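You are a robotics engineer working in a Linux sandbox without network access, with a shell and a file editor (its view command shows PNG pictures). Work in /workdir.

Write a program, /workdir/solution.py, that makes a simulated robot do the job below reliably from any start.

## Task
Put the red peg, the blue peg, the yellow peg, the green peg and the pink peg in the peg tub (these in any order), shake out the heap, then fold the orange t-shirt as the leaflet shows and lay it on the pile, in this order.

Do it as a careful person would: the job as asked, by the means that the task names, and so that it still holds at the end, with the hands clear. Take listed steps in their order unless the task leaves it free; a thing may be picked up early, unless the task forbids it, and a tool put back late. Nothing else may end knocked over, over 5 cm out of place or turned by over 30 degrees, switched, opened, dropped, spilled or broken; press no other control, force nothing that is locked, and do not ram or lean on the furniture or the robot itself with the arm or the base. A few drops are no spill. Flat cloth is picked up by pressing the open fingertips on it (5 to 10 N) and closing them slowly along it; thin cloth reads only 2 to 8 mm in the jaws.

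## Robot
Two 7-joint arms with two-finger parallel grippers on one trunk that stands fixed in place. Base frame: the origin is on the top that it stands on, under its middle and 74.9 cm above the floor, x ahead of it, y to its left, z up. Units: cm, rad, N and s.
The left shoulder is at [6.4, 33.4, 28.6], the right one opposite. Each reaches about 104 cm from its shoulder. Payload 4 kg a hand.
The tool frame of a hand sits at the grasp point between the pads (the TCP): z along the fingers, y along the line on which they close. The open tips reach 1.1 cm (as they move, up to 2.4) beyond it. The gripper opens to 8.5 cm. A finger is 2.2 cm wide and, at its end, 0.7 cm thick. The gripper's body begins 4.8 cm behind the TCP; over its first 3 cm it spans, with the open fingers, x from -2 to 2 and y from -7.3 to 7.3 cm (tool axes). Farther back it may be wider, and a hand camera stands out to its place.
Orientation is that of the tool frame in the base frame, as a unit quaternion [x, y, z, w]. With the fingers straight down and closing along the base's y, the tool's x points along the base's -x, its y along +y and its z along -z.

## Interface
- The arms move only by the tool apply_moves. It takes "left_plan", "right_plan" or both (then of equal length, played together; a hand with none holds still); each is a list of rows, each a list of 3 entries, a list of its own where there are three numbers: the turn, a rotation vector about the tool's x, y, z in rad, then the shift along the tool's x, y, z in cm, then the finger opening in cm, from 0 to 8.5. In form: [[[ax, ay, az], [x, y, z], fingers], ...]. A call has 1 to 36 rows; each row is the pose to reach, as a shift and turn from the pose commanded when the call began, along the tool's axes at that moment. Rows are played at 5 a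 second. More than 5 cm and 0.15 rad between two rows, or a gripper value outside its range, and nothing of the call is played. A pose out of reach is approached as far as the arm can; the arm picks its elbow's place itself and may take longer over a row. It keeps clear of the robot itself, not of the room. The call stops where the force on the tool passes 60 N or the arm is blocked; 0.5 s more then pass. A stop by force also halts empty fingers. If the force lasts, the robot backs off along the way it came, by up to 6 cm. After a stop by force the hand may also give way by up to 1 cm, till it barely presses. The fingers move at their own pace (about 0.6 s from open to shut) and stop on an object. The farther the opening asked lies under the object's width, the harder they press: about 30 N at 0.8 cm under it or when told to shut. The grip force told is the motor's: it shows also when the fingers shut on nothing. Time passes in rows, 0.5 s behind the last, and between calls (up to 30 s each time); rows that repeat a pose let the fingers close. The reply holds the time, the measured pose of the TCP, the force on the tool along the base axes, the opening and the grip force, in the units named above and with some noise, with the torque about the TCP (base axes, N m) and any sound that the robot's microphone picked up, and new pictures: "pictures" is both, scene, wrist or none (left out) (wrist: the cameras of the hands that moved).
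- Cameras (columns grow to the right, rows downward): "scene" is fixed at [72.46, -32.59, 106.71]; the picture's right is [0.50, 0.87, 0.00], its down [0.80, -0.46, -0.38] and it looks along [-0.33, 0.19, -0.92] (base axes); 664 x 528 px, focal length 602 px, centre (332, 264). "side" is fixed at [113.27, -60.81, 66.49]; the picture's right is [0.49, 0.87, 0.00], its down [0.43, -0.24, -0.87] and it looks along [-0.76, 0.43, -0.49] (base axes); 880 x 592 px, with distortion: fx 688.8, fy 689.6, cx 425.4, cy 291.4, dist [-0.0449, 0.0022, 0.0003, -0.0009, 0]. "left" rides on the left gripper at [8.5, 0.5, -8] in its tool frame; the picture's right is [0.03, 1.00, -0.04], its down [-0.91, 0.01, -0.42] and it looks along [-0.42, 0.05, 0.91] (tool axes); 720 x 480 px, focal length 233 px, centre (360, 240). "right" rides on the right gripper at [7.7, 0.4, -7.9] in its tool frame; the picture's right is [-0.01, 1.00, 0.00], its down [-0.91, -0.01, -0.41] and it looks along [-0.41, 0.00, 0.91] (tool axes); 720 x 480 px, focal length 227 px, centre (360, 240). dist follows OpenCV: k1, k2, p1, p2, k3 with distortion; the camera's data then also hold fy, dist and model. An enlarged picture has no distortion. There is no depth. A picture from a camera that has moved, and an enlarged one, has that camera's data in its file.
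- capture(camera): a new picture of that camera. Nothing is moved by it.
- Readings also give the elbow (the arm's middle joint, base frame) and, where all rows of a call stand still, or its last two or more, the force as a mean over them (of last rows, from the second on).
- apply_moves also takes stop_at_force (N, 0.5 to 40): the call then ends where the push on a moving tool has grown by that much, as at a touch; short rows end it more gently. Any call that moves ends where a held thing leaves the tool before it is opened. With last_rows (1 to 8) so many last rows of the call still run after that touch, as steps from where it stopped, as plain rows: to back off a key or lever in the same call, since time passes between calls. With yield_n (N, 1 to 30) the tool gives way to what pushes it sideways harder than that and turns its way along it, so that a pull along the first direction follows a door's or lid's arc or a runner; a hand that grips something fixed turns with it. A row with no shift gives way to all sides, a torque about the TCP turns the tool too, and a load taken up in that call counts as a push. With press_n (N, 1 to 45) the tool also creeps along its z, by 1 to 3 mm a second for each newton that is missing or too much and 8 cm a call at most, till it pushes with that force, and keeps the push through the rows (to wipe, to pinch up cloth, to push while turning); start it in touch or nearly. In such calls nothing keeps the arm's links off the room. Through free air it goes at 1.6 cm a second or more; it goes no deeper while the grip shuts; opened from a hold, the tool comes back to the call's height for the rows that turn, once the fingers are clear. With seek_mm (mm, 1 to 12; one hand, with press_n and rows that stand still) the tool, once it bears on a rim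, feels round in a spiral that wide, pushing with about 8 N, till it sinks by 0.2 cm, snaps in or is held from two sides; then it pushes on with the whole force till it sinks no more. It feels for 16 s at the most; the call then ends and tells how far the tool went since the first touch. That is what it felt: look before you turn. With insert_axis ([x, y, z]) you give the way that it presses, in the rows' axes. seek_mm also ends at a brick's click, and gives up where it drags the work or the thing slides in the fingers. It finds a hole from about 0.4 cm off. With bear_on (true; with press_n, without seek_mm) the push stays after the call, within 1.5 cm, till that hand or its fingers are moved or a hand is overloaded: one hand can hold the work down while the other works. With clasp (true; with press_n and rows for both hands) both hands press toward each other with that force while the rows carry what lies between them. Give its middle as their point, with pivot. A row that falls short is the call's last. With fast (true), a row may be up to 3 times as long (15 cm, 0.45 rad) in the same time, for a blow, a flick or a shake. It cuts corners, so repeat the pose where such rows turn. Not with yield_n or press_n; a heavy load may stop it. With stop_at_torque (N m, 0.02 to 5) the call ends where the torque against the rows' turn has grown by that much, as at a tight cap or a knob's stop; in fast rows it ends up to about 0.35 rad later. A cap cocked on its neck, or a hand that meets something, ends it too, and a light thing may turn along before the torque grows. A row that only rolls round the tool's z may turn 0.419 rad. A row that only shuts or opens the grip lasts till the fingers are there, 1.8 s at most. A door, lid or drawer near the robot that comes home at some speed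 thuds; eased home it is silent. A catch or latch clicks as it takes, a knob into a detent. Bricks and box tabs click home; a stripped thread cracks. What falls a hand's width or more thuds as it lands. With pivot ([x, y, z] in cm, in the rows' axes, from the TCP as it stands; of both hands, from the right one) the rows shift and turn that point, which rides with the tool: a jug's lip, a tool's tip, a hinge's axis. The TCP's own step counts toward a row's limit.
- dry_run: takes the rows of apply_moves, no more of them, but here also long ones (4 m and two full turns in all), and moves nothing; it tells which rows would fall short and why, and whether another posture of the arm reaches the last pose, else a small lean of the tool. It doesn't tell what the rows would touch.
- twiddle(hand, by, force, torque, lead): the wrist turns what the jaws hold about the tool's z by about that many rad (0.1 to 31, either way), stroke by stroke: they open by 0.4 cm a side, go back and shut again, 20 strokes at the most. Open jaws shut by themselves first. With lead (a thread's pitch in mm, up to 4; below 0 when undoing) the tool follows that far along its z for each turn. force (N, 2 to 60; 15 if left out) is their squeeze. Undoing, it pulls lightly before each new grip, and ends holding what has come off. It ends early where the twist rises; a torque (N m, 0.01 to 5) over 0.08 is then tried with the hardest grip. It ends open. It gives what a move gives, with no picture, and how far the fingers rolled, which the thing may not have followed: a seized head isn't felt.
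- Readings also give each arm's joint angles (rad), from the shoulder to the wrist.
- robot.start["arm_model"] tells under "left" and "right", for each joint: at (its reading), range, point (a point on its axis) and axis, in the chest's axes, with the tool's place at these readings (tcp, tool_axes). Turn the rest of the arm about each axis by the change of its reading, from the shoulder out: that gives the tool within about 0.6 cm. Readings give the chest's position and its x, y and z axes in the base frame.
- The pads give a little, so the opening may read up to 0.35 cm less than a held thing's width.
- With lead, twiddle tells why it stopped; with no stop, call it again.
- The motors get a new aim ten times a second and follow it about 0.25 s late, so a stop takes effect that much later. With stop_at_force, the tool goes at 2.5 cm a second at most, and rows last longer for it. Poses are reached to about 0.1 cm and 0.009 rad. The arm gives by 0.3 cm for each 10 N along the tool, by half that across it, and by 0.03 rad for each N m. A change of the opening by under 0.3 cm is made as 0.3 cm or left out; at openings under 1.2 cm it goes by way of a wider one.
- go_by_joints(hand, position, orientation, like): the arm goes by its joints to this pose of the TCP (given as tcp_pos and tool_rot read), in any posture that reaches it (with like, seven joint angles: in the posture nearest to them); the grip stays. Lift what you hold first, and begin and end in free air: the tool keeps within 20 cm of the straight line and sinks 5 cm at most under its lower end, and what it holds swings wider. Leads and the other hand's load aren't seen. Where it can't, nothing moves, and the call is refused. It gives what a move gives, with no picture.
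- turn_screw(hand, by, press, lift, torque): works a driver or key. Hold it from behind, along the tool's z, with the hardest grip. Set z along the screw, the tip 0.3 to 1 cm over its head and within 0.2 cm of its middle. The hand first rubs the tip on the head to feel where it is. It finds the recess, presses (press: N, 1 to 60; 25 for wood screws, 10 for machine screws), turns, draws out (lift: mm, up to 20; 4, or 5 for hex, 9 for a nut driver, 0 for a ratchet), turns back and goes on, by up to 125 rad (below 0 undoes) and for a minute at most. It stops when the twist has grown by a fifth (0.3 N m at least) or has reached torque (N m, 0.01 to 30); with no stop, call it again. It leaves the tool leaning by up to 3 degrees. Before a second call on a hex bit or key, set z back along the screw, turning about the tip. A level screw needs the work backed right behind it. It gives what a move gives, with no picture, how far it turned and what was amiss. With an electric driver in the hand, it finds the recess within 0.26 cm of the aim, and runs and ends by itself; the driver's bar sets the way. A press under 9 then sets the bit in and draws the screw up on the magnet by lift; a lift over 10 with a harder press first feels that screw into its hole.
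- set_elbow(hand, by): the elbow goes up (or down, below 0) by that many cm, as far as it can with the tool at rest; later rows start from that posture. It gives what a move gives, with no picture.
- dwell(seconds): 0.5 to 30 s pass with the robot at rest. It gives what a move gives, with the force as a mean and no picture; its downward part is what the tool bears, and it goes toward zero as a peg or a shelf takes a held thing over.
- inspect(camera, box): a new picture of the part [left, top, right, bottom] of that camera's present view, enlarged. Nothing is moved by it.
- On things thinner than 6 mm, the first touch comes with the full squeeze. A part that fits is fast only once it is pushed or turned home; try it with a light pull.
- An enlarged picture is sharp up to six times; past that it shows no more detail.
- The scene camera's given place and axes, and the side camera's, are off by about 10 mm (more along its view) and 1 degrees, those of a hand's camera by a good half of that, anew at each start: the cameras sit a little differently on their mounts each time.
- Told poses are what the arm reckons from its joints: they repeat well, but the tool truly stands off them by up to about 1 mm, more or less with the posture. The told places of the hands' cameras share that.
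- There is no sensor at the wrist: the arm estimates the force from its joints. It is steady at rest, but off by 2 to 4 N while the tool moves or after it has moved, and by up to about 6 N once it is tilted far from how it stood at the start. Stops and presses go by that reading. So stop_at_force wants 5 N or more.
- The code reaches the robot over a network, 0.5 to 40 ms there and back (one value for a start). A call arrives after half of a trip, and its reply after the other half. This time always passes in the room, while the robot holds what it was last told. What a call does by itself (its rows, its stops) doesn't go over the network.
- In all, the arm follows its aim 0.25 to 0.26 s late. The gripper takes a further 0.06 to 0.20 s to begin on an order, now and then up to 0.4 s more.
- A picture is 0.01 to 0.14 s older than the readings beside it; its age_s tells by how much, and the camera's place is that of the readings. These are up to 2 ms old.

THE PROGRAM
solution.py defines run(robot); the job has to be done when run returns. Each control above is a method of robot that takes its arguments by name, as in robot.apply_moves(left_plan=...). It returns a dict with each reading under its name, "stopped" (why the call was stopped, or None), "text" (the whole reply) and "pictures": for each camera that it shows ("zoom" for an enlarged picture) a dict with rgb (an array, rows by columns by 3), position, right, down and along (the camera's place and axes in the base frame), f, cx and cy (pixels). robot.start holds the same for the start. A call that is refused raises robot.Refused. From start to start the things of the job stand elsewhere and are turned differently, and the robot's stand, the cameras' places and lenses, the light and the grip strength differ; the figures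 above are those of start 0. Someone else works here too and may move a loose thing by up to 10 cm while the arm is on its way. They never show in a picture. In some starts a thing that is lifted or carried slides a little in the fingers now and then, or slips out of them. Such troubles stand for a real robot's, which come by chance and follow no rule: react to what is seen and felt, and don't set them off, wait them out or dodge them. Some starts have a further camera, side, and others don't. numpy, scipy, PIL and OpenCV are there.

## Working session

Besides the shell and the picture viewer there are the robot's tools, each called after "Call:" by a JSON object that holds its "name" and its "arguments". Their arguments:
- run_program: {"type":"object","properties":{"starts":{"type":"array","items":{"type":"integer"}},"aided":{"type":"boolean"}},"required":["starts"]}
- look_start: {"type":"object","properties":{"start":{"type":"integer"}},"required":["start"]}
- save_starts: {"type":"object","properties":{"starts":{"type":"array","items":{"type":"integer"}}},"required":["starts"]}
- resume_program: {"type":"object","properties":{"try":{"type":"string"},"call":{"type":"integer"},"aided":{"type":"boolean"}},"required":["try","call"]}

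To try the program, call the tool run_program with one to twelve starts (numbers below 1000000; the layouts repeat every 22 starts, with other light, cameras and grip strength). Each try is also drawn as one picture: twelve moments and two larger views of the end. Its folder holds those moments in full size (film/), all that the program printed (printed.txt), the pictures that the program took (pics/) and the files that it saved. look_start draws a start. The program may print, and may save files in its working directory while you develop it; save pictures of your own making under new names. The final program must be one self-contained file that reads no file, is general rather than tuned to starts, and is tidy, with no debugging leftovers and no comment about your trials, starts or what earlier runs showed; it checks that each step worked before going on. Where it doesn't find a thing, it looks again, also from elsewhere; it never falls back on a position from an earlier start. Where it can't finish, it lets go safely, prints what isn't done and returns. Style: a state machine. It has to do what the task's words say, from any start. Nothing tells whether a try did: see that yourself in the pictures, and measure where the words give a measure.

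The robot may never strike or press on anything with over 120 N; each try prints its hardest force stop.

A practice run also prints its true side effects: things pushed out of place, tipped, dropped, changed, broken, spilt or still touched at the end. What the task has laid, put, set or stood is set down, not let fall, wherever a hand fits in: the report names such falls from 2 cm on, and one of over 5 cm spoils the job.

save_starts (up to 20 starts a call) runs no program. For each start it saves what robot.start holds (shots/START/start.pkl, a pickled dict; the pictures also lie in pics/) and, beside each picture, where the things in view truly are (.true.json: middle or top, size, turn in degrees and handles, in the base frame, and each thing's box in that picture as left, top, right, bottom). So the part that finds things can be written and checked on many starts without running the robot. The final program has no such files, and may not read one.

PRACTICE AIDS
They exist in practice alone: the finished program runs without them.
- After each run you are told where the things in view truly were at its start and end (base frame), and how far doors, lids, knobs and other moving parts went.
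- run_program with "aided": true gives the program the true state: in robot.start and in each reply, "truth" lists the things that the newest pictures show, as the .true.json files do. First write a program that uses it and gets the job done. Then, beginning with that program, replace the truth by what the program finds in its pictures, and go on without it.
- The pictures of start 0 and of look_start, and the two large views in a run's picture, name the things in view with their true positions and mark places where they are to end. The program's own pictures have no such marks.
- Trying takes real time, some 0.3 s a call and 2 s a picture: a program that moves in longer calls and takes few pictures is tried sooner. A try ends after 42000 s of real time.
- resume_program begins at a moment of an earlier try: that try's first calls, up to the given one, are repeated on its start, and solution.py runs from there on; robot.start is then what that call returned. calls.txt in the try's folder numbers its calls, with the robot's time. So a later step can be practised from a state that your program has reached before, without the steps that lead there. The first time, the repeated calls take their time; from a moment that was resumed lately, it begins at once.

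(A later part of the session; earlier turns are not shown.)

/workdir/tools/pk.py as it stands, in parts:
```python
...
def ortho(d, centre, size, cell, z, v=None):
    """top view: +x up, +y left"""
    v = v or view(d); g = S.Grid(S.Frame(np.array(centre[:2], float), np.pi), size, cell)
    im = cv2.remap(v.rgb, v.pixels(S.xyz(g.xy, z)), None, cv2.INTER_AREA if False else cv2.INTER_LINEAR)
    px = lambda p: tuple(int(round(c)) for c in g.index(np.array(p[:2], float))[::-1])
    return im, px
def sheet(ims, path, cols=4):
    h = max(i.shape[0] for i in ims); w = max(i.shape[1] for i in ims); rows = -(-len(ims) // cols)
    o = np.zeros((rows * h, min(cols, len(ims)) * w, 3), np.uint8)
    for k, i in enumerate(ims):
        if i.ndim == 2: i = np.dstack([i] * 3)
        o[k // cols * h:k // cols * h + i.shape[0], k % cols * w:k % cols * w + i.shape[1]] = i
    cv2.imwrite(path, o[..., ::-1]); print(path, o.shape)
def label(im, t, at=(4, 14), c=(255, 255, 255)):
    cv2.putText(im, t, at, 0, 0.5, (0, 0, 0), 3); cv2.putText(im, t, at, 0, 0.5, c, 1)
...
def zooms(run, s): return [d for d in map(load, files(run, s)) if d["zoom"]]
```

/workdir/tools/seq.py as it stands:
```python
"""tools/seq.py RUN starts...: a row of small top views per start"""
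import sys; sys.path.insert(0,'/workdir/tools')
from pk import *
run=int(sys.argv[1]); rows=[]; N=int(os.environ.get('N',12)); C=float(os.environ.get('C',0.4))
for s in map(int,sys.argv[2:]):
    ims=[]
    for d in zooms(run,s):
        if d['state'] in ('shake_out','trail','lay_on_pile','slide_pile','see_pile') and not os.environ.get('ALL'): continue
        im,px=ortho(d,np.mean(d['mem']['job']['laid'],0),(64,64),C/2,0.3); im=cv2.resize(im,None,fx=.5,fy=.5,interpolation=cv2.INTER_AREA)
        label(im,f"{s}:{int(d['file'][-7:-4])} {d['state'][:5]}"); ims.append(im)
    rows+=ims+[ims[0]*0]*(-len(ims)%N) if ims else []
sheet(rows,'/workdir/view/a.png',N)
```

```bash
cd /workdir && cat tools/pk.py && cat > tools/state.py <<'E'
"""tools/state.py RUN state [starts...] -> top views of the zooms taken in that state"""
import sys; sys.path.insert(0,'/workdir/tools')
from pk import *
import glob,re
run=int(sys.argv[1]); st=sys.argv[2].split(','); ims=[]; C=float(os.environ.get('C',0.125)); Z=float(os.environ.get('Z',38))
starts=list(map(int,sys.argv[3:])) or sorted(int(d.split('start')[1]) for d in glob.glob(f'/workdir/runs/{run:03d}_start*'))
for s in starts:
    for d in zooms(run,s):
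        if d['state'] not in st: continue
        t=d['truth'].get('orange t-shirt'); z=d['mem']['room']['table']+(6.3 if d['state']=='check_pile' else 0.6)
        im,px=ortho(d,t['centre'] if t else np.mean(d['mem']['job']['laid'],0),(Z,Z),C,z)
        label(im,f"{s}:{int(d['file'][-7:-4])} {d['state'][:9]} "+(f"top {t['top_z']-d['mem']['room']['table']:.1f}" if t else '')); ims.append(im)
sheet(ims,'/workdir/view/a.png',int(os.environ.get('N',6)))
E
python3 tools/state.py 29 check_packet,check_pile
```

```text
"""helpers to load saved pictures of runs"""
import sys, glob, pickle, types, os
import numpy as np, cv2
def lib():
    src = "".join(open(f).read() for f in sorted(glob.glob("/workdir/dev/src/*.py")))
    open("/tmp/lib_src.py", "w").write(src)
    m = types.ModuleType("sol"); sys.modules["sol"] = m
    exec(compile(src, "/tmp/lib_src.py", "exec"), m.__dict__)
    return m
S = lib()
def load(f):
    d = pickle.load(open(f, "rb"))
    d["pic"]["rgb"] = cv2.imdecode(d["pic"]["rgb"], 1)[..., ::-1].copy(); d["file"] = f
    return d
def files(run, s): return sorted(glob.glob(f"/workdir/runs/{run:03d}_start{s}/p[0-9]*.pkl"))
def un(v): return S.Frame(v[1], v[2]) if isinstance(v, tuple) and len(v) == 3 and isinstance(v[0], str) and v[0] == "F" else v
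def room(d):
    r = S.Room(); m = d["mem"]
    for k, v in m["room"].items(): setattr(r, k, un(v))
    n = r.grid.shape[0] * r.grid.shape[1]
    r.top = np.unpackbits(m["top"])[:n].reshape(r.grid.shape) > 0; r.bare = np.unpackbits(m["bare"])[:n].reshape(r.grid.shape) > 0
    r.update(); return r
def view(d): return S.View(d["pic"], d["hand"], d["mem"]["tint"][d["hand"]]).corrected(d["mem"]["error"])
def ortho(d, centre, size, cell, z, v=None):
    """top view: +x up, +y left"""
    v = v or view(d); g = S.Grid(S.Frame(np.array(centre[:2], float), np.pi), size, cell)
    im = cv2.remap(v.rgb, v.pixels(S.xyz(g.xy, z)), None, cv2.INTER_AREA if False else cv2.INTER_LINEAR)
    px = lambda p: tuple(int(round(c)) for c in g.index(np.array(p[:2], float))[::-1])
    return im, px
def sheet(ims, path, cols=4):
    h = max(i.shape[0] for i in ims); w = max(i.shape[1] for i in ims); rows = -(-len(ims) // cols)
    o = np.zeros((rows * h, min(cols, len(ims)) * w, 3), np.uint8)
    for k, i in enumerate(ims):
        if i.ndim == 2: i = np.dstack([i] * 3)
        o[k // cols * h:k // cols * h + i.shape[0], k % cols * w:k % cols * w + i.shape[1]] = i
    cv2.imwrite(path, o[..., ::-1]); print(path, o.shape)
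def label(im, t, at=(4, 14), c=(255, 255, 255)):
    cv2.putText(im, t, at, 0, 0.5, (0, 0, 0), 3); cv2.putText(im, t, at, 0, 0.5, c, 1)
def marks(im, px, d):
    t = d["truth"].get("orange t-shirt")
    if t:
        for k, c in enumerate(t["own_corners"]): cv2.circle(im, px(c), 4, (0, 0, 255) if k < 2 else (0, 160, 0), 1); label(im, "HhCc"[k], px(c))
        cv2.circle(im, px(t["neck"]), 4, (0, 0, 0), 1); label(im, "N", px(t["neck"]))
def shirt(d):
    v = view(d); r = room(d)
    c = (v.position + v.axes[2] * (r.table - v.position[2]) / v.axes[2][2])[:2]
    t = d["truth"].get("orange t-shirt"); c = np.mean(d["mem"]["job"]["laid"], 0)
    return S.Shirt(v, r, S.Grid(S.Frame(np.array(c[:2], float), 0.0), (76, 76), 0.125))
def zooms(run, s): return [d for d in map(load, files(run, s)) if d["zoom"]]
/workdir/view/a.png (1216, 1824, 3)
```

View /workdir/view/a.png

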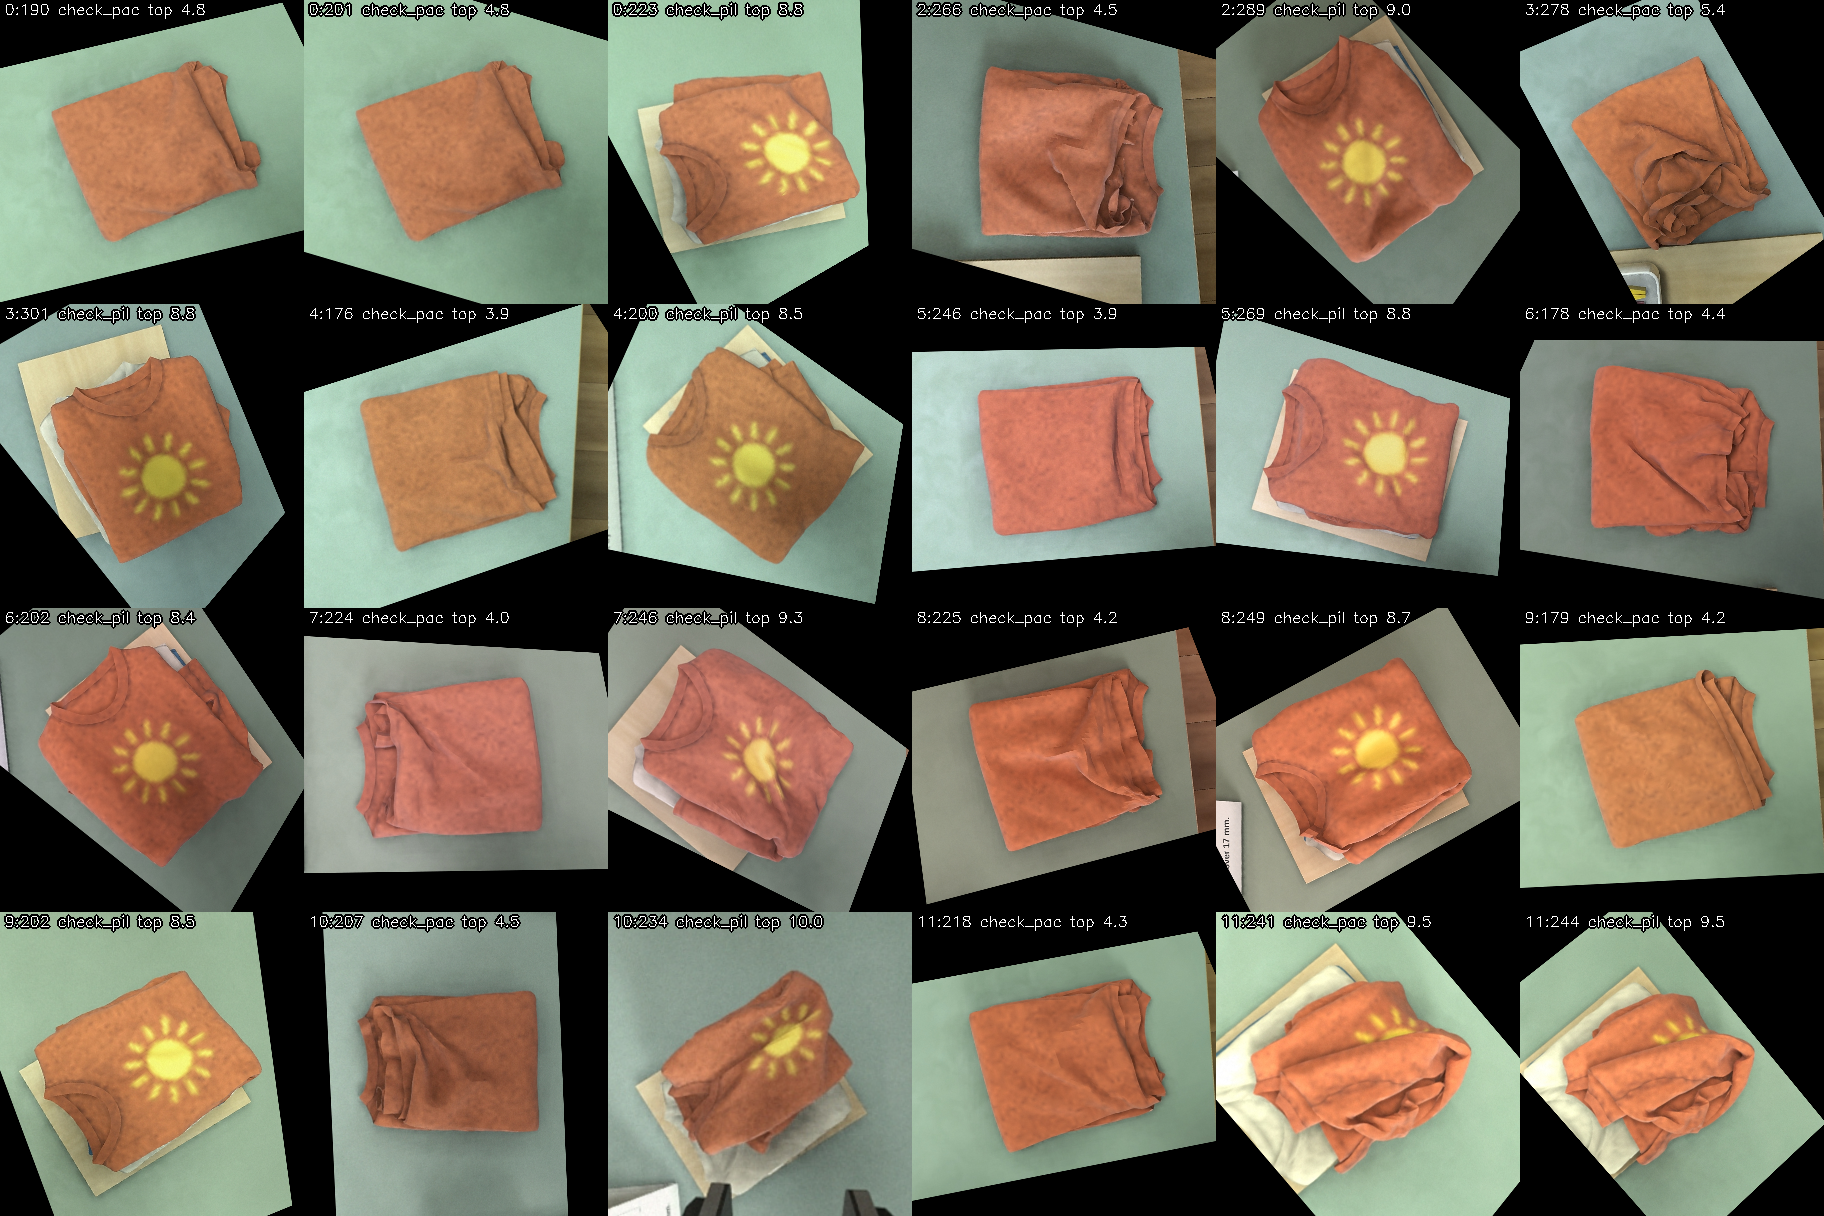

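```bash
cd /workdir && cat > tools/st.sh <<'E'
#!/bin/bash
# st.sh RUN state [starts]: the calls made in a state
r=$(printf %03d $1); st=$2; shift; shift
for s in ${@:-$(ls -d /workdir/runs/${r}_start* | sed 's/.*start//' | sort -n)}; do echo "## $s"; awk -v st=$st '/^==/{ if ($2==st) on=1; else if ($2 !~ /^(see_pile|relay|trail)$/) on=0 } on && !/^==/ && !/capture|inspect/' /workdir/runs/${r}_start$s/log.txt | sed -E 's/\[[0-9]+s\] t=[0-9.]+ //; s/^ +//; s/ qL.*//; s/apply_m/m/; s/ sw[0-7]\b//g; s/ F\[-?[0-2],-?[0-2],-?[0-2]\]//g' | tail -n +${FROM:-1} | cut -c1-${W:-200}; done
E
chmod +x tools/st.sh; FROM=3 tools/st.sh 29 lay_on_pile 0 2 3 4 5 6 7 8 9 10 11 | grep -v 'plan worst'
```

```text
## 0
c213 m20 L[51.5,-12.9,4.2] h-174 l[31,3] o5.47 sw8 R[62.7,-7.8,4.1] h20 l[12,4] o5.47
c214 m4 L[51.2,-12.9,-0.1] h-174 l[31,3] o5.51 F[-1,-1,7] sw8 R[62.8,-7.9,-0.2] h21 l[18,6] o5.51 F[0,-1,7]
c215 m1 L[51.2,-14.6,0] h-174 l[32,2] o0.65 F[-0,1,10] sw8 R[63.4,-9.5,0.1] h21 l[18,6] o0.84 F[-0,-4,13]
c216 m36 L[74,0.8,13.4] h-174 l[38,-2] o0.57 sw8 R[85.9,3.6,13.4] h30 l[31,30] o0.8
c217 m5 L[76.3,-8.3,5.8] h-182 l[31,-9] o0.61 sw9 R[88.2,-5.5,5.7] h28 l[24,22] o0.8 F[1,1,3]
c218 m1 L[76.3,-8.5,5.7] h-182 l[31,-9] o4.48 sw10 R[88.4,-5.6,5.7] h28 l[24,22] o4.48
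c219 m4 L[77.4,-13.3,5.6] h-182 l[28,-8] o4.52 R[89.4,-10.6,5.7] h28 l[24,30] o4.48
c220 m2 L[77.3,-13.6,12.7] h-182 l[42,-10] o4.48 R[89.4,-10.5,12.5] h27 l[27,23] o4.48
## 2
c279 set_elb L[42.4,-11.2,4.8] h11 l[37,7] o5.47
c280 m4 L[42.3,-11.3,0.4] h11 l[37,7] o5.51 F[-0,0,6] R[55,-11.4,0.4] h-19 l[12,-4] o5.51 F[-0,1,5]
c281 m1 L[42.4,-13.2,0.7] h11 l[37,7] o0.72 F[0,-2,15] R[54.4,-12.9,0.6] h-20 l[12,-4] o0.76 F[-1,1,13]
c282 m36 L[77.1,14.3,24.8] h-30 l[31,-22] o0.61 F[-2,-0,3] sw9 R[84,3.8,24.8] h-60 l[37,33] o0.68
c283 m11 L[58.7,1.7,6.1] h-26 l[13,-15] o0.61 F[-1,1,4] R[65.5,-8.7,6.2] h-56 l[-0,15] o0.68
c284 m1 L[58.7,1.7,6.2] h-26 l[14,-15] o4.54 R[65.4,-8.6,6.2] h-56 l[-1,15] o4.46
c285 m4 L[54.4,-1,6.2] h-26 l[15,-16] o4.54 R[61.3,-11.5,6.2] h-56 l[-1,16] o4.46
c286 m2 L[54.5,-1.1,13.1] h-26 l[15,-16] o4.54 R[61.3,-11.6,13.1] h-56 l[-2,16] o4.46
## 3
c292 m8 L[52.9,-9.7,0.1] h105 l[4,-18] o5.51 F[0,2,9] R[58.3,-21.2,0.3] h-90 l[-0,31] o5.59 F[-1,-1,11]
c293 m1 L[51.4,-10.2,0.4] h105 l[5,-19] o0.75 F[-1,1,15] R[57.2,-21.2,0.6] h-90 l[-0,31] o0.83 F[-2,-1,22]
c294 m36 L[76.6,-6.5,17.5] h109 l[29,-31] o0.73 F[2,-2,3] R[82.3,-16.9,17.5] h-60 l[29,6] o0.73 F[-1,4,1]
c295 m7 L[64.8,-13,5.9] h119 l[12,-22] o0.73 F[2,0,5] R[71,-24.1,6] h-61 l[0,-0] o0.73 F[2,3,3]
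c296 m1 L[64.8,-13,5.7] h119 l[12,-22] o4.52 R[70.9,-24.3,5.6] h-61 l[-0,-1] o4.52
c297 m4 L[60.4,-15.4,5.9] h119 l[14,-24] o4.52 F[1,1,3] R[66.5,-26.6,5.7] h-61 l[0,0] o4.52
c298 m2 L[60.3,-15.3,12.8] h119 l[14,-25] o4.52 F[1,-0,4] R[66.5,-26.7,12.8] h-61 l[0,0] o4.52
## 4
c190 set_elb L[47.2,-20.3,5.2] h14 l[42,10] o5.57
c191 m4 L[47.3,-20.4,0.4] h14 l[43,10] o5.6 F[-3,1,6] R[59.5,-17,0.3] h14 l[19,4] o5.6 F[-1,-1,5]
c192 m1 L[47.4,-22.1,0.6] h13 l[43,10] o0.67 F[-1,-1,12] R[59.9,-18.6,0.7] h14 l[19,4] o0.77 F[-0,-3,14]
c193 m36 L[73.2,2.6,17.7] h-14 l[23,-25] o0.61 sw13 R[81.8,-6.3,17.7] h-30 l[35,13] o0.64
c194 m8 L[63.7,-7.6,6.3] h-14 l[22,-14] o0.61 R[72.8,-16.2,6.3] h-29 l[10,4] o0.64 sw8
c195 m1 L[63.7,-7.6,6.3] h-14 l[22,-14] o4.51 R[72.8,-16.2,6.3] h-29 l[9,4] o4.54 sw8
c196 m4 L[60.3,-11.1,6.2] h-14 l[25,-15] o4.51 R[69.2,-19.8,6.2] h-29 l[14,11] o4.54
c197 m2 L[60.2,-11.3,13.2] h-14 l[25,-15] o4.51 R[69.3,-20,13.1] h-29 l[14,11] o4.54
## 5
c260 m4 L[44.9,-14.5,0.5] h-156 l[23,10] o5.5 F[-1,1,4] R[57.5,-12.7,0.6] h8 l[12,2] o5.5 F[-1,-1,6]
c261 m1 L[45.5,-15.9,0.7] h-156 l[23,10] o0.77 F[-1,1,10] R[57.8,-14.3,0.9] h9 l[13,2] o0.9 F[-2,-1,13]
c262 m36 L[72.5,-7.3,16] h-172 l[33,-13] o0.64 R[84.4,-10.4,16] h-15 l[33,19] o0.8
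c263 m6 L[69.9,-18.4,6.4] h-179 l[38,-7] o0.64 R[81.9,-21.4,6.3] h-14 l[20,3] o0.8
c264 m1 L[70,-18.5,6.5] h-179 l[38,-7] o4.54 R[81.9,-21.4,6.3] h-14 l[20,3] o4.48
c265 m4 L[68.7,-23.2,6.4] h-179 l[35,-8] o4.54 R[80.6,-26.3,6.3] h-14 l[24,10] o4.51
c266 m2 L[68.6,-23.3,13.5] h-179 l[42,-15] o4.54 R[80.6,-26.3,13.2] h-14 l[24,10] o4.48
## 6
c192 set_elb L[44.5,-14.4,5.4] h9 l[43,6] o5.49
c193 m4 L[44.7,-14.4,0.7] h9 l[43,6] o5.55 F[-0,0,7] R[57.4,-14.5,0.6] h-7 l[19,-2] o5.55 F[1,-1,4]
c194 m1 L[44.8,-16.3,0.9] h8 l[44,6] o0.78 F[0,-0,14] R[57.2,-16.2,0.9] h-7 l[19,-2] o0.78 F[1,-2,11]
c195 m36 L[76.9,2.6,19.8] h-30 l[26,-26] o0.59 sw12 R[84.8,-7.5,19.9] h-45 l[36,27] o0.71
c196 m8 L[64.8,-7.8,6.3] h-35 l[21,-24] o0.59 sw10 R[73,-17.4,6.5] h-50 l[2,10] o0.71
c197 m1 L[64.9,-7.9,6.5] h-35 l[21,-24] o4.5 sw10 R[73,-17.4,6.5] h-50 l[2,10] o4.53
c198 m4 L[61,-10.9,6.4] h-35 l[18,-23] o4.53 sw10 R[69.1,-20.6,6.4] h-50 l[8,16] o4.53
c199 m2 L[61,-11,13.4] h-35 l[18,-23] o4.53 sw10 R[69.1,-20.6,13.4] h-50 l[7,16] o4.53 F[3,0,-1]
## 7
c236 m26 L[62.8,-17.6,4.8] h-11 l[12,-2] o5.48 R[50.1,-18.8,5] h-146 l[15,10] o5.57
c237 m4 L[62.7,-17.7,0.6] h-26 l[11,-6] o5.48 F[-1,2,3] R[50.3,-18.7,0.5] h-146 l[10,7] o5.6 F[1,-1,7]
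c238 m1 L[63.4,-16.4,0.9] h-26 l[11,-6] o0.64 F[0,1,7] R[49.5,-17.4,0.8] h-146 l[10,8] o0.61 F[2,0,13]
c239 m36 L[83.1,-1.8,29.3] h90 l[38,-32] o0.49 R[89.8,-12.3,29.5] h-30 l[47,11] o0.67
c240 m19 L[75.6,-23.2,6.4] h117 l[24,-30] o0.49 R[86.1,-30,6.5] h-18 l[24,-8] o0.67 F[0,1,4]
c241 m1 L[75.6,-23.3,6.6] h117 l[24,-30] o4.47 R[86.1,-30,6.1] h-18 l[24,-8] o4.47
c242 m4 L[72.8,-27.3,6.6] h117 l[26,-33] o4.47 R[83.1,-34.1,6.4] h-18 l[29,-1] o4.47
c243 m2 L[72.8,-27.4,13.4] h117 l[29,-40] o4.47 R[83.3,-34.2,13.2] h-18 l[29,-1] o4.47
## 8
c237 m19 L[50,-9.4,5.2] h-164 l[36,10] o5.49 sw22 R[62.2,-5.6,4.8] h16 l[18,5] o5.49
c238 set_elb L[49.8,-9.4,5.4] h-164 l[36,10] o5.49 sw17
c239 m4 L[50,-9.4,0.7] h-164 l[36,10] o5.52 F[1,-1,7] sw19 R[62.1,-5.8,0.7] h16 l[18,5] o5.52 F[0,-1,5]
c240 m1 L[50.3,-11.3,0.8] h-164 l[37,10] o0.63 F[1,-5,13] sw20 R[62.6,-7.6,1] h16 l[19,5] o0.75 F[1,-1,12]
c241 m36 L[70.1,3.3,14.2] h-173 l[38,-2] o0.6 F[1,-3,0] sw14 R[80.7,9.2,14.1] h30 l[24,39] o0.69
c242 m5 L[74.7,-4.9,6.5] h-180 l[44,-8] o0.63 F[1,-2,4] sw11 R[85.5,1.2,6.4] h30 l[27,16] o0.69 F[0,1,4]
c243 m1 L[74.9,-5.1,6.6] h-180 l[44,-8] o4.53 F[2,-3,1] sw11 R[85.6,1.2,6.3] h30 l[27,16] o4.47
c244 m4 L[77.3,-9.3,6.5] h-180 l[35,-8] o4.53 sw11 R[88,-3.2,6.4] h30 l[26,25] o4.47
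c245 m2 L[77.1,-9.4,13.5] h-180 l[42,-8] o4.53 F[1,-4,1] sw13 R[88,-3,13.5] h30 l[26,24] o4.47
## 9
c192 m17 L[46.6,-11.5,4.5] h-180 l[31,0] o5.47 R[58.6,-8,4.2] h16 l[12,3] o5.57
c193 m4 L[46.6,-11.7,0.1] h-179 l[25,-0] o5.52 F[0,0,5] R[58.6,-7.9,0.2] h16 l[19,5] o5.59 F[-2,-1,6]
c194 m1 L[46.4,-13.2,0.3] h-179 l[26,-0] o0.77 F[3,1,11] R[59,-9.5,0.5] h15 l[19,5] o0.84 F[-2,-1,14]
c195 m36 L[69,-4.7,9.8] h-180 l[45,7] o0.72 sw8 R[79.1,2.4,9.5] h45 l[24,31] o0.72 F[-3,-2,-0]
c196 m4 L[72,-9,5.9] h-175 l[38,-5] o0.72 R[82.1,-1.7,5.9] h50 l[20,24] o0.72
c197 m1 L[72.1,-9,6] h-175 l[38,-5] o4.51 R[82.2,-1.7,5.8] h50 l[20,24] o4.51
c198 m4 L[74.8,-13,5.9] h-175 l[29,-6] o4.51 R[85,-6,6.1] h50 l[17,32] o4.51
c199 m3 L[74.8,-13.1,12.9] h-175 l[43,-12] o4.51 R[84.9,-5.8,12.8] h50 l[23,27] o4.51
## 10
c219 m18 L[46.8,-8.8,5] h15 l[36,9] o5.54 sw18 R[59.2,-8.6,4.9] h-0 l[-0,-0] o5.48
c220 set_elb L[46.6,-8.9,5.3] h15 l[36,9] o5.54
c221 m4 L[46.6,-8.7,0.5] h15 l[36,10] o5.61 F[0,1,4] R[59.3,-8.4,0.6] h0 l[0,0] o5.54 F[-0,0,7]
c222 m1 L[45.9,-7.3,0.7] h15 l[36,10] o0.69 F[-1,1,14] sw8 R[59.3,-6.7,1] h-0 l[0,1] o0.76 F[-1,2,13]
c223 m36 L[62.9,22,29.4] h-12 l[23,-5] o0.63 F[-3,-6,1] R[63.1,10.2,29.1] h-54 l[20,32] o0.69 F[3,4,-1]
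c224 m22 L[86.7,6.7,6.4] h4 l[31,-5] o0.73 F[-17,-3,6] R[77.4,-0.4,6.8] h-130 l[21,24] o0.69 F[15,6,-1]
c225 m1 L[87.7,7.6,6.4] h5 l[32,-4] o4.52 R[76.7,-0.6,6.1] h-130 l[20,24] o4.49
c226 m4 L[90.4,3.5,6.3] h5 l[36,-5] o4.52 R[79.6,-4.7,6.3] h-130 l[18,21] o4.49
c227 m2 L[90.5,3.5,13.4] h5 l[42,-4] o4.52 R[79.5,-4.8,13.2] h-130 l[22,26] o4.49
## 11
c230 m21 L[59.2,-9.7,4.7] h29 l[-11,-6] o5.47 R[46.9,-13.3,4.8] h179 l[13,-0] o5.47
c231 m14 L[59.1,-9.9,0.6] h-17 l[6,-2] o5.53 F[1,0,3] R[46.8,-13.4,0.5] h179 l[13,-0] o5.55 F[-3,-0,8]
c232 m1 L[58.4,-11.4,1] h-16 l[6,-2] o0.68 F[-1,-1,8] R[46.9,-14.8,0.8] h179 l[13,-0] o0.75 F[-2,-0,16]
c233 m36 L[68.9,10.9,22] h-1 l[12,-38] o0.68 F[-11,-8,-4] R[60.4,3.9,22.2] h60 l[20,15] o0.68 F[4,11,1]
c234 m10 L[81.3,-1.8,6.4] h-3 l[24,-10] o0.68 F[-14,-13,3] R[72.2,-9.5,6.8] h42 l[19,27] o0.68 F[8,15,1]
c235 m1 L[82.4,-0,6.5] h-2 l[25,-8] o4.47 R[71.9,-10.6,6.4] h41 l[18,26] o4.47
lay_on_pile: a move fell short
```

```bash
cd /workdir && cat tools/piles.py; python3 tools/piles.py 29 0 2 3 4 5 6 7 8 9 10 11
```

```text
"""piles.py RUN starts: true board / shirts places whenever they change, and the program's belief"""
import sys,math; sys.path.insert(0,'/workdir/tools')
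from pk import *
run=int(sys.argv[1])
for s in map(int,sys.argv[2:]):
    last=None; print('##',s)
    for f in files(run,s):
        d=pickle.load(open(f,'rb')); T=d['truth']
        if 'pile board' not in T or 'folded cream t-shirt' not in T or not d['mem']['room']['pile']: continue
        b,c=T['pile board'],T['folded cream t-shirt']; B=S.Frame(np.array(b['centre'][:2]),math.radians(b['yaw']+90))
        p=un(d['mem']['room']['pile'])
        cur=f"board {B.origin.round(1)} {b['yaw']+90:.0f} cream rel {B.local(c['centre'][:2]).round(1)} {c['yaw']-b['yaw']:.0f}"
        if cur!=last: print(f" c{f[-7:-4]} {d['state'][:12]}",cur,'belief',p.origin.round(1),round(math.degrees(p.angle)),'' if b['call']==c['call'] else '(stale)')
        last=cur
## 0
 c018 study_pile board [ 95.4 -11.2] 109 cream rel [0.2 0.5] 2 belief [ 96.4 -11.1] 112 
 c200 check_packet board [ 95.7 -11.6] 110 cream rel [0.2 0.5] 2 belief [ 95.1 -11.4] 112 
 c209 see_pile board [80.6  1.3] 102 cream rel [0.1 0.4] 0 belief [80.7 -3.1] 113 
 c229 see_pile board [ 95.6 -11.9] 112 cream rel [0.1 0.4] 1 belief [ 95.1 -11.4] 112 
## 2
 c018 study_pile board [ 85.7 -13.1] 65 cream rel [0.1 0.5] 1 belief [ 86.  -12.8] 64 
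 c274 see_pile board [69.7  0.8] 33 cream rel [0.2 0.5] 1 belief [70.   1.8] 36 
 c298 see_pile board [ 85.8 -12.9] 71 cream rel [0.1 0.1] 1 belief [ 85.5 -12.5] 72 
## 3
 c018 study_pile board [ 94.4 -11.9] 108 cream rel [0.2 0.5] 1 belief [ 94.6 -11.8] 108 
 c287 see_pile board [ 77.5 -11.6] 15 cream rel [-3.4 -1.7] 13 belief [ 70.5 -10.5] 10 
 c308 see_pile board [87.2 -4.2] 92 cream rel [-1.9 -1.8] 4 belief [ 88.9 -11. ] 112 
## 4
 c018 study_pile board [ 92.2 -24.3] 61 cream rel [0.1 0.5] 1 belief [ 92.6 -24.6] 60 
 c185 see_pile board [74.4 -6.4] 44 cream rel [0.1 0.5] 1 belief [73.5 -5.8] 46 
 c206 see_pile board [ 92.1 -24.1] 62 cream rel [0.1 0.5] 1 belief [ 91.8 -23.5] 65 
## 5
 c019 study_pile board [92.9 -9.1] 73 cream rel [0.1 0.4] 1 belief [94.1 -9.1] 72 
 c255 see_pile board [ 77.5 -12.4] 73 cream rel [ 0.1 -0.3] 1 belief [ 77.7 -11.9] 77 
 c276 see_pile board [92.1 -9.4] 73 cream rel [ 0.2 -0.3] 2 belief [92.4 -9. ] 77 
## 6
 c018 study_pile board [ 85. -22.] 69 cream rel [0.1 0.5] 2 belief [ 85.6 -22.1] 72 
 c187 see_pile board [75.8 -7.7] 38 cream rel [0.1 0.4] 1 belief [75.4 -7. ] 40 
 c210 see_pile board [ 85. -22.] 74 cream rel [0.2 0.5] 1 belief [ 84.6 -21.4] 76 
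## 7
 c019 study_pile board [ 90.2 -19.6] 101 cream rel [0.1 0.6] 1 belief [ 90.6 -19.9] 100 
 c232 see_pile board [ 86.3 -16.2] 51 cream rel [-2.8 -1.3] 6 belief [ 79.8 -20.8] 47 
 c245 check_pile board [ 86.2 -16.2] 51 cream rel [-2.7 -1.4] 6 belief [ 85.4 -19.5] 57 
 c253 see_pile board [ 89.6 -16.1] 94 cream rel [-1.9 -1.8] 4 belief [ 88.8 -18.2] 118 
 c259 see_pile board [ 86.5 -15.9] 95 cream rel [-1.7 -2. ] 2 belief [ 89.8 -20.1] 101 
## 8
 c018 study_pile board [92.1 -7.3] 119 cream rel [0.1 0.5] 2 belief [92.7 -7.7] 120 
 c233 see_pile board [75.3  6.1] 116 cream rel [-0.9 -0.2] 3 belief [77.1  1.4] 122 
 c256 see_pile board [91.8 -7.4] 120 cream rel [-0.9 -0.2] 2 belief [91.6 -7.3] 123 
## 9
 c018 study_pile board [89.  -8.1] 124 cream rel [0.1 0.5] 1 belief [89.6 -7.9] 124 
 c188 see_pile board [72.  2.] 121 cream rel [-0.7  0.1] 3 belief [73.9 -2.5] 127 
 c208 see_pile board [88.7 -7.4] 128 cream rel [-0.7  0.1] 3 belief [88.5 -8.3] 128 
## 10
 c018 study_pile board [ 83.8 -11.4] 73 cream rel [0.1 0.6] 1 belief [ 84.  -11.1] 72 
 c215 see_pile board [77.6  9.8] 122 cream rel [0.1 0.5] 2 belief [77.3  9.7] 125 
 c241 see_pile board [ 83.4 -12.2] 72 cream rel [0.2 0.5] 1 belief [ 83.4 -11.8] 73 
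 c248 see_pile board [81.9 -6.5] 74 cream rel [-2.1  0.3] 10 belief [ 83.7 -11.3] 77 
## 11
 c018 study_pile board [ 91.5 -17.7] 112 cream rel [0.1 0.5] 1 belief [ 92.7 -17.9] 112 
 c226 see_pile board [71.5  1. ] 130 cream rel [0.  0.5] 0 belief [73.4 -2.8] 132 
 c250 see_pile board [ 91.3 -16.7] 116 cream rel [0.1 0.4] 1 belief [ 91.3 -18. ] 114 
```

```bash
cd /workdir && tools/st.sh 29 fetch_pile 0 3 7 10 9| grep -v 'plan worst'; tools/st.sh 29 return_pile 2 3 7 10 9| grep -v 'plan worst'
```

```text
## 0
c191 m8 R[75.8,-15.9,22.5] h15 l[23,6] o4.03
pile [95.1, -11.4] 112.0 true [94.9, -11.2, 3.1] 21.0
c193 m15 L[82.9,0.9,9.5] h-68 l[30,-11] o0.0 F[-0,0,3] R[94.1,-29,7.5] h-68 l[32,5] o0.0
c194 m6 L[83,-0.1,-0.8] h-68 l[27,-4] o0.0 R[94.6,-27.4,0.8] h-68 l[33,6] o0.0
fetch_pile: a move fell short
c202 m8 R[75.6,-16,22.4] h15 l[23,5] o3.99
pile [95.4, -11.8] 113.0 true [95.2, -11.6, 3.1] 22.0
c204 m14 L[82.8,0.2,9.5] h-67 l[31,-10] o0.0 R[94.9,-29,7.6] h-52 l[33,9] o0.0
c205 m6 L[82.9,-0.8,-0.9] h-67 l[27,-3] o0.0 F[0,4,2] R[95,-28,0.7] h-67 l[33,6] o0.0
c206 m18 L[69.6,5.3,-0.1] h-67 l[11,-3] o0.0 F[1,5,6] R[78.8,-16.8,-0.4] h-67 l[23,9] o0.0 F[3,-6,4] sw12
c207 m4 L[67.9,9,9.3] h-67 l[10,-3] o0.0 R[80.3,-20.1,9.4] h-67 l[14,7] o0.0 sw9
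c208 m9 L[42,44,35.9] h-30 l[-0,0] o3.0 R[61.7,-9,22.3] h15 l[22,9] o3.99
pile [80.4, 1.0] 103.0 true [80.2, 1.3, 3.1] 12.0
## 3
c279 m9 R[69.4,-17.7,22.1] h15 l[35,9] o3.85 sw19
c280 set_elb R[69.3,-17.7,22.1] h15 l[35,8] o3.85
pile [94.3, -12.2] 111.0 true [93.9, -11.9, 3.4] 19.0
c282 m18 L[81.9,0.2,9.7] h-69 l[27,-5] o0.0 F[-3,-1,2] R[93.4,-29.6,9.1] h111 l[32,5] o0.0 sw8
c283 m6 L[82.6,-1.1,-0.2] h-69 l[28,-4] o0.0 F[-2,-1,5] R[93,-28.5,-0.4] h111 l[30,11] o0.0 sw9
c284 m31 L[79.5,-1.8,0.2] h-144 l[15,-20] o0.0 F[-1,0,10] sw8 R[59,-5.4,-0.3] h36 l[6,4] o0.0 sw8
c285 m26 L[85,-0.9,9.1] h9 l[26,-28] o0.0 F[-1,1,4] R[53.4,-6.3,10] h25 l[6,3] o0.0
c286 m13 L[47.6,-1.2,22.8] h0 l[30,-20] o4.0 R[42,-44,35.9] h30 l[0,0] o2.99
pile [74.5, -14.8] 29.0 true [74.7, -14.1, 3.4] -62.0
## 7
c225 m8 R[77.4,-22.5,23.1] h15 l[24,4] o3.83
pile [89.5, -19.8] 103.0 true [89.6, -19.6, 3.9] 12.0
c227 m15 L[79.3,-5.9,10.2] h-77 l[28,-15] o0.0 R[86.3,-37.1,10] h-62 l[25,5] o0.0
c228 m6 L[79.3,-7.1,0.3] h-77 l[26,-8] o0.0 R[86,-35.7,0.1] h-77 l[16,4] o0.0
c229 m20 L[82.3,-8,0.7] h-122 l[21,-13] o0.0 F[1,4,3] R[67.2,-24,0.2] h-122 l[4,6] o0.0 F[0,-4,2] sw11
c230 m6 L[85.5,-4.6,10] h-118 l[21,-27] o0.0 R[63.8,-27.7,10.3] h-118 l[3,6] o0.0 sw11
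c231 m17 L[42.1,44.1,35.8] h-45 l[0,0] o2.96 R[68.1,-17.8,23.5] h-45 l[14,-12] o4.03
pile [85.4, -19.5] 57.0 true [85.6, -19.2, 3.9] -33.0
## 10
c208 m10 L[42,44,36] h-60 l[0,-0] o4.09 R[68.7,-10.4,24.3] h-15 l[11,3] o3.99
pile [83.4, -11.4] 77.0 true [83.3, -11.1, 3.9] -16.0
c210 m15 L[80.2,5.9,9.8] h-103 l[24,-5] o0.0 R[73,-25.6,10.4] h62 l[10,2] o0.0 sw8
c211 m6 L[79.8,4.4,0.2] h-103 l[24,-5] o0.0 R[73.4,-24.1,0.3] h77 l[9,5] o0.0 sw10
c212 m21 L[63.1,17.6,0.2] h-58 l[10,-1] o0.0 F[-6,8,3] R[80,-6.3,0.2] h122 l[11,14] o0.0 F[6,-9,-1] sw8
c213 m4 L[62.6,18.2,10.6] h-55 l[11,-2] o0.0 R[80.3,-6.3,10.4] h126 l[19,15] o0.0 sw10
c214 m11 L[42.1,44.1,35.9] h-30 l[0,-0] o2.97 R[59.6,-0.7,23.1] h30 l[21,12] o3.96
pile [77.4, 9.8] 125.0 true [77.1, 9.6, 3.9] 34.0
## 9
c180 m6 R[69.9,-16,23] h30 l[23,7] o4.01 F[-3,0,-1] sw12
c181 set_elb R[69.9,-16.1,22.9] h30 l[23,7] o4.01
pile [88.6, -8.3] 127.0 true [88.5, -8.3, 3.4] 35.0
c183 m14 L[73.3,0.3,9.8] h-53 l[19,-12] o0.0 R[92.4,-25.2,9] h-38 l[31,6] o0.0
c184 m6 L[74.2,-0.8,-0.3] h-53 l[15,-7] o0.0 R[92,-24.3,-0] h-53 l[30,14] o0.0
c185 m18 L[61,3.1,0.3] h-53 l[11,-0] o0.0 F[-2,4,9] R[75.6,-16.5,-0.2] h-54 l[13,9] o0.0 F[6,-6,-2]
c186 m4 L[58.5,5.9,9.5] h-53 l[11,-1] o0.0 R[77.6,-19,9.8] h-53 l[12,10] o0.0
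c187 m11 L[42,44,35.9] h-30 l[-0,-0] o3.0 R[55.8,-11.6,23.1] h30 l[22,10] o4.03
pile [72.5, 1.3] 125.0 true [72.3, 1.4, 3.4] 34.0
## 2
c290 m11 L[78.4,16,9.8] h34 l[21,-6] o0.0 R[51.9,-2,10.3] h34 l[6,4] o0.0
c291 m6 L[77.4,15.2,-0.1] h34 l[15,-9] o0.0 R[53.1,-1.2,-0.1] h34 l[6,4] o0.0
c292 m26 L[83.4,3.6,-0.3] h69 l[27,-17] o0.0 F[3,13,2] R[74.3,-24.2,-0.1] h68 l[10,3] o0.0 F[-6,-10,1]
c293 m4 L[83.3,3.5,10.5] h71 l[20,-15] o0.0 F[-0,0,3] R[74,-24.6,10.4] h72 l[10,5] o0.0
return_pile: a move fell short
c297 m10 R[66,-12.8,22.8] h-15 l[23,6] o4.0
pile [84.3, -12.7] 71.8 true [85.7, -12.8, 3.7] -18.0
## 3
c302 m17 L[84.9,-1,9.3] h29 l[30,-11] o0.0 F[-1,0,4] R[57.1,-16.3,10.1] h14 l[7,2] o0.0 sw12
c303 set_elb R[57.1,-16.3,9.9] h14 l[7,2] o0.0
c304 m6 L[84.3,-1.3,0.3] h29 l[24,-14] o0.0 F[1,2,7] R[58.2,-15.8,-0.3] h29 l[6,3] o0.0
c305 m32 L[78.7,-4.3,0.3] h94 l[24,-3] o0.0 F[-4,7,13] R[86.1,-22.9,-0.4] h90 l[12,7] o0.0 F[1,-8,1] !! right hand out of reach: row 26 (row 26: joint 4 at its end; short by 1.6 cm and 0.07 rad)
c306 m8 L[76.3,0.9,8.9] h96 l[16,-6] o0.0 R[88.3,-27.5,9.8] h97 l[22,11] o0.0
c307 m15 L[65.4,-4,23] h30 l[28,1] o4.0 F[-2,-0,3] R[42,-44,35.9] h45 l[0,0] o3.04
pile [91.5, -6.7] 94.9 true [89.1, -6.0, 3.4] 6.0
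c309 m16 L[83.1,8.6,9.3] h-70 l[27,-5] o0.0 sw14 R[85.9,-23.2,9.4] h95 l[24,2] o0.0
c310 set_elb L[83.2,8.6,10.1] h-70 l[28,-5] o0.0
c311 m6 L[83.3,7.3,0.2] h-85 l[24,2] o0.0 F[-1,0,9] R[85.8,-22,-0.3] h95 l[16,8] o0.0
c312 m14 L[83.2,-2.7,0.2] h-69 l[28,-3] o0.0 F[-4,10,17] R[92.9,-26.5,-0.3] h111 l[30,11] o0.0
Traceback (most recent call last):
File "solution.py", line 2087, in run
job.run()
~~~~~~~^^
File "solution.py", line 1465, in run
state = state()
File "solution.py", line 2069, in g
out = f(self, *a, **k)
File "solution.py", line 2009, in return_pile
self.mover.slide(self.home)
~~~~~~~~~~~~~~~~^^^^^^^^^^^
File "solution.py", line 1429, in slide
arms.go({hand: beside[hand] + [above[hand]] for hand in HANDS})
~~~~~~~^^^^^^^^^^^^^^^^^^^^^^^^^^^^^^^^^^^^^^^^^^^^^^^^^^^^^^^^
File "solution.py", line 465, in go
return self.follow(*self.route(ways, then or {}), **options)
~~~~~~~~~~~^^^^^^^^^^^^^^^^^^^^^^^^^^^^^^^^^^^^^^^^^^
File "solution.py", line 470, in follow
return self.play(poses, **options)
~~~~~~~~~^^^^^^^^^^^^^^^^^^
File "solution.py", line 418, in play
reply = self.call("moves", pictures="none", **options,
**{hand + "_plan": self._rows(hand, path) for hand, path in part.items()})
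File "solution.py", line 2097, in _capped
if _S["t"] > 600: raise RuntimeError("CAP")
^^^^^^^^^^^^^^^^^^^^^^^^^
RuntimeError: CAP

END t=602.4 real=3409 cpu=38
## 7
c247 m17 L[88,-2.4,9.5] h57 l[38,-16] o0.0 R[70.8,-29,10.4] h42 l[11,-1] o0.0 sw13
c248 set_elb R[70.9,-29,10.6] h42 l[11,-1] o0.0
c249 m6 L[87.7,-3.1,0.7] h57 l[31,-12] o0.0 F[-1,4,4] R[71.4,-28,0.2] h57 l[10,2] o0.0
c250 m20 L[77.8,-12.3,-0.2] h103 l[26,-8] o0.0 R[87.4,-30.6,0.1] h103 l[23,5] o0.0
c251 m5 L[75.2,-7.2,10.6] h102 l[18,-10] o0.0 R[90,-35.7,10.5] h103 l[28,21] o0.0 sw8
c252 m12 L[41.9,44,35.7] h60 l[0,-0] o2.99 R[69.1,-22,22.7] h30 l[21,18] o4.03
pile [92.9, -19.2] 103.1 true [91.5, -17.9, 3.9] 8.0
c254 m15 L[82.6,-5.2,9.9] h103 l[27,-8] o0.0 F[0,3,-1] R[89.7,-36.5,9.9] h88 l[24,6] o0.0
c255 m6 L[82.8,-6.6,0.7] h103 l[27,-8] o0.0 F[-2,3,5] R[89.4,-35.1,0.2] h103 l[23,5] o0.0
c256 m10 L[80.5,-9.4,0.7] h103 l[27,-8] o0.0 F[1,6,8] R[85.4,-33.5,0.2] h103 l[24,5] o0.0 F[6,-7,-2] sw9
c257 m4 L[79.4,-6.1,9.4] h101 l[25,-9] o0.0 R[86.2,-36.7,10.4] h102 l[23,5] o0.0 sw8
c258 m13 L[42.2,44.2,35.9] h60 l[0,-0] o2.99 R[77.6,-23,23.1] h15 l[24,3] o4.0
pile [90.2, -18.5] 95.5 true [88.6, -17.4, 3.9] 7.0
## 10
c235 m13 L[62.4,18.8,10.4] h-55 l[10,-1] o0.0 sw10 R[80.8,-7.4,10.2] h-55 l[13,9] o0.0
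c236 set_elb L[62.4,18.8,10.5] h-55 l[10,-1] o0.0
c237 m6 L[63.3,17.8,0.2] h-55 l[17,4] o0.0 R[80.1,-6.3,0.2] h-55 l[13,9] o0.0
c238 m24 L[80.9,4.2,0.1] h-102 l[22,-11] o0.0 F[3,10,1] sw8 R[72.5,-23.7,0.1] h-104 l[9,4] o0.0 F[-2,-10,-1]
c239 m4 L[80.9,4.5,10.6] h-107 l[20,-15] o0.0 sw8 R[72.1,-24.2,10.7] h-106 l[10,5] o0.0
c240 m14 L[42,44,36] h-45 l[0,-0] o3.04 R[69.6,-13.6,23.5] h-15 l[15,-10] o3.96
pile [85.8, -15.3] 71.1 true [83.0, -11.9, 3.9] -17.0
c242 m14 L[84.4,2.4,9.6] h-109 l[30,-10] o0.0 R[74,-28.1,10.5] h56 l[10,1] o0.0 sw16
c243 set_elb R[74,-28.1,10.7] h56 l[10,1] o0.0
c244 m6 L[84,0.8,0.6] h-109 l[30,-11] o0.0 F[-1,-1,5] R[74.4,-26.9,0.2] h71 l[10,4] o0.0
c245 m11 L[79.8,2.7,0.7] h-103 l[23,-11] o0.0 F[4,5,7] sw8 R[74,-22.1,0] h77 l[9,4] o0.0 F[-2,-8,-2]
c246 m5 L[80,5.2,9.7] h-103 l[13,-11] o0.0 R[73.3,-24.8,10.6] h77 l[10,6] o0.0
c247 m13 L[42.2,44.1,36.1] h-45 l[-0,0] o3.04 R[68,-22.5,23.9] h60 l[23,7] o3.99
pile [84.5, -11.0] 81.7 true [81.0, -8.4, 3.9] -6.0
## 9
c203 m8 L[57.4,10.5,10.3] h-55 l[4,-6] o0.0 R[75.9,-15.6,9.7] h-55 l[13,9] o0.0 sw8
c204 m6 L[58.4,9.5,0.1] h-55 l[5,-6] o0.0 F[-1,3,7] R[75.1,-14.8,-0.4] h-55 l[13,9] o0.0 sw8
c205 m18 L[73.9,-0.9,-0.1] h-53 l[8,-11] o0.0 F[-5,3,11] R[92.1,-24.3,-0.1] h-53 l[26,19] o0.0
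c206 m4 L[73.2,0,9] h-52 l[8,-11] o0.0 R[92.7,-25.3,9.9] h-52 l[29,14] o0.0
c207 m11 L[42.1,44,36.3] h-30 l[0,0] o3.0 R[69.9,-16,23] h30 l[23,7] o4.01
pile [90.1, -7.7] 126.6 true [89.0, -8.0, 3.4] 41.0
```

```bash
cd /workdir && ls runs/029_start0 | grep -v pkl; sed -n '193,195p' runs/029_start0/calls.txt | cut -c1-600; grep -n -B2 -A3 'c193 ' runs/029_start0/log.txt | cut -c1-300; grep -E '^   M|^== (shake_out|lay_by)|^[a-z_]+: |bench' runs/029_start13/log.txt | cut -c1-200; N=10 python3 tools/seq.py 29 13 2 3 5
```

```text
calls.txt
film
film.png
log.txt
pics
printed.txt
solution.py
193 359.5 s apply_moves
194 362.0 s apply_moves
195 364.0 s apply_moves
243-   c192 [1818s] t=352.8 capture
244-   pile [95.1, -11.4] 112.0 true [94.9, -11.2, 3.1] 21.0
245:   c193 [1827s] t=359.5 apply_m15 L[82.9,0.9,9.5] h-68 l[30,-11] o0.0 F[-0,0,3] sw5 R[94.1,-29,7.5] h-68 l[32,5] o0.0 F[-0,-2,-2] sw6
246-   c194 [1831s] t=362.0 apply_m6 L[83,-0.1,-0.8] h-68 l[27,-4] o0.0 F[-0,0,1] sw3 R[94.6,-27.4,0.8] h-68 l[33,6] o0.0 F[2,-1,0] sw7
247-fetch_pile: a move fell short
248-== recover t=362.0 c194
   bench {1: (7.3, [50.5, 7.5], 280), -1: (6.8, [74.5, -2.5], 210)}
== shake_out t=144.7 c90
   M c129 judge hem=21.7 top=3.46 hem_off=6.42 collar_off=18 body=0.687 yoke=0.0317 area=707 sun=2.98 fold=211 move=10.3 at [58.0, -14.0] 348 open 0.47
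== lay_by_hem t=224.4 c129
   M c142 judge hem=25.7 top=1.98 hem_off=4.56 collar_off=13.7 body=0.723 yoke=0.275 area=742 sun=3.05 fold=17.5 move=9.79 at [42.0, 7.0] 290 open 0.5
== lay_by_hem t=251.4 c142
   M c157 judge hem=18 top=0.025 hem_off=3.71 collar_off=15 body=0.702 yoke=0.164 area=699 sun=33 fold=13.5 move=9.85 at [77.0, -5.0] 217 open 0.48
== shake_out t=284.4 c157
   M c196 judge hem=20.3 top=13.9 hem_off=8.96 collar_off=14.9 body=0.529 yoke=0.228 area=691 sun=0 fold=69.9 move=15 at [76.0, -30.0] 100 open 0.47
== lay_by_hem t=360.0 c196
   M c209 judge hem=19.3 top=13.8 hem_off=6.86 collar_off=6.81 body=0.912 yoke=0.709 area=1038 sun=39 fold=10.5 move=9.79 at [44.0, 8.0] 288 open 0.69
== lay_by_hem t=391.0 c209
   M c226 judge hem=28.4 top=8.22 hem_off=0.718 collar_off=7.18 body=1 yoke=0.815 area=1158 sun=0 fold=42.9 move=10.3 at [42.0, -18.0] 11 open 0.77
== shake_out t=426.8 c226
   M c265 judge hem=15 top=9.08 hem_off=12.6 collar_off=22 body=0.517 yoke=0 area=545 sun=0 fold=82.4 move=10.6 at [68.0, -30.0] 76 open 0.39
== lay_by_hem t=501.2 c265
   M c278 judge hem=23 top=0.000228 hem_off=4.59 collar_off=16 body=0.69 yoke=0 area=654 sun=2.75 fold=110 move=10.3 at [42.0, -5.0] 21 open 0.44
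== lay_by_hem t=533.0 c278
   M c292 judge hem=26.8 top=34.6 hem_off=1.15 collar_off=0.543 body=1 yoke=0.995 area=1290 sun=45.9 fold=34.2 move=9.79 at [47.0, 10.0] 289 open 0.87
== lay_by_shoulders t=563.4 c292
   M c306 judge hem=27 top=23.4 hem_off=0.32 collar_off=7.69 body=1 yoke=0.651 area=1173 sun=0 fold=25.6 move=9.79 at [68.0, -1.0] 222 open 0.78
== lay_by_hem t=593.2 c306
/workdir/view/a.png (960, 1600, 3)
```

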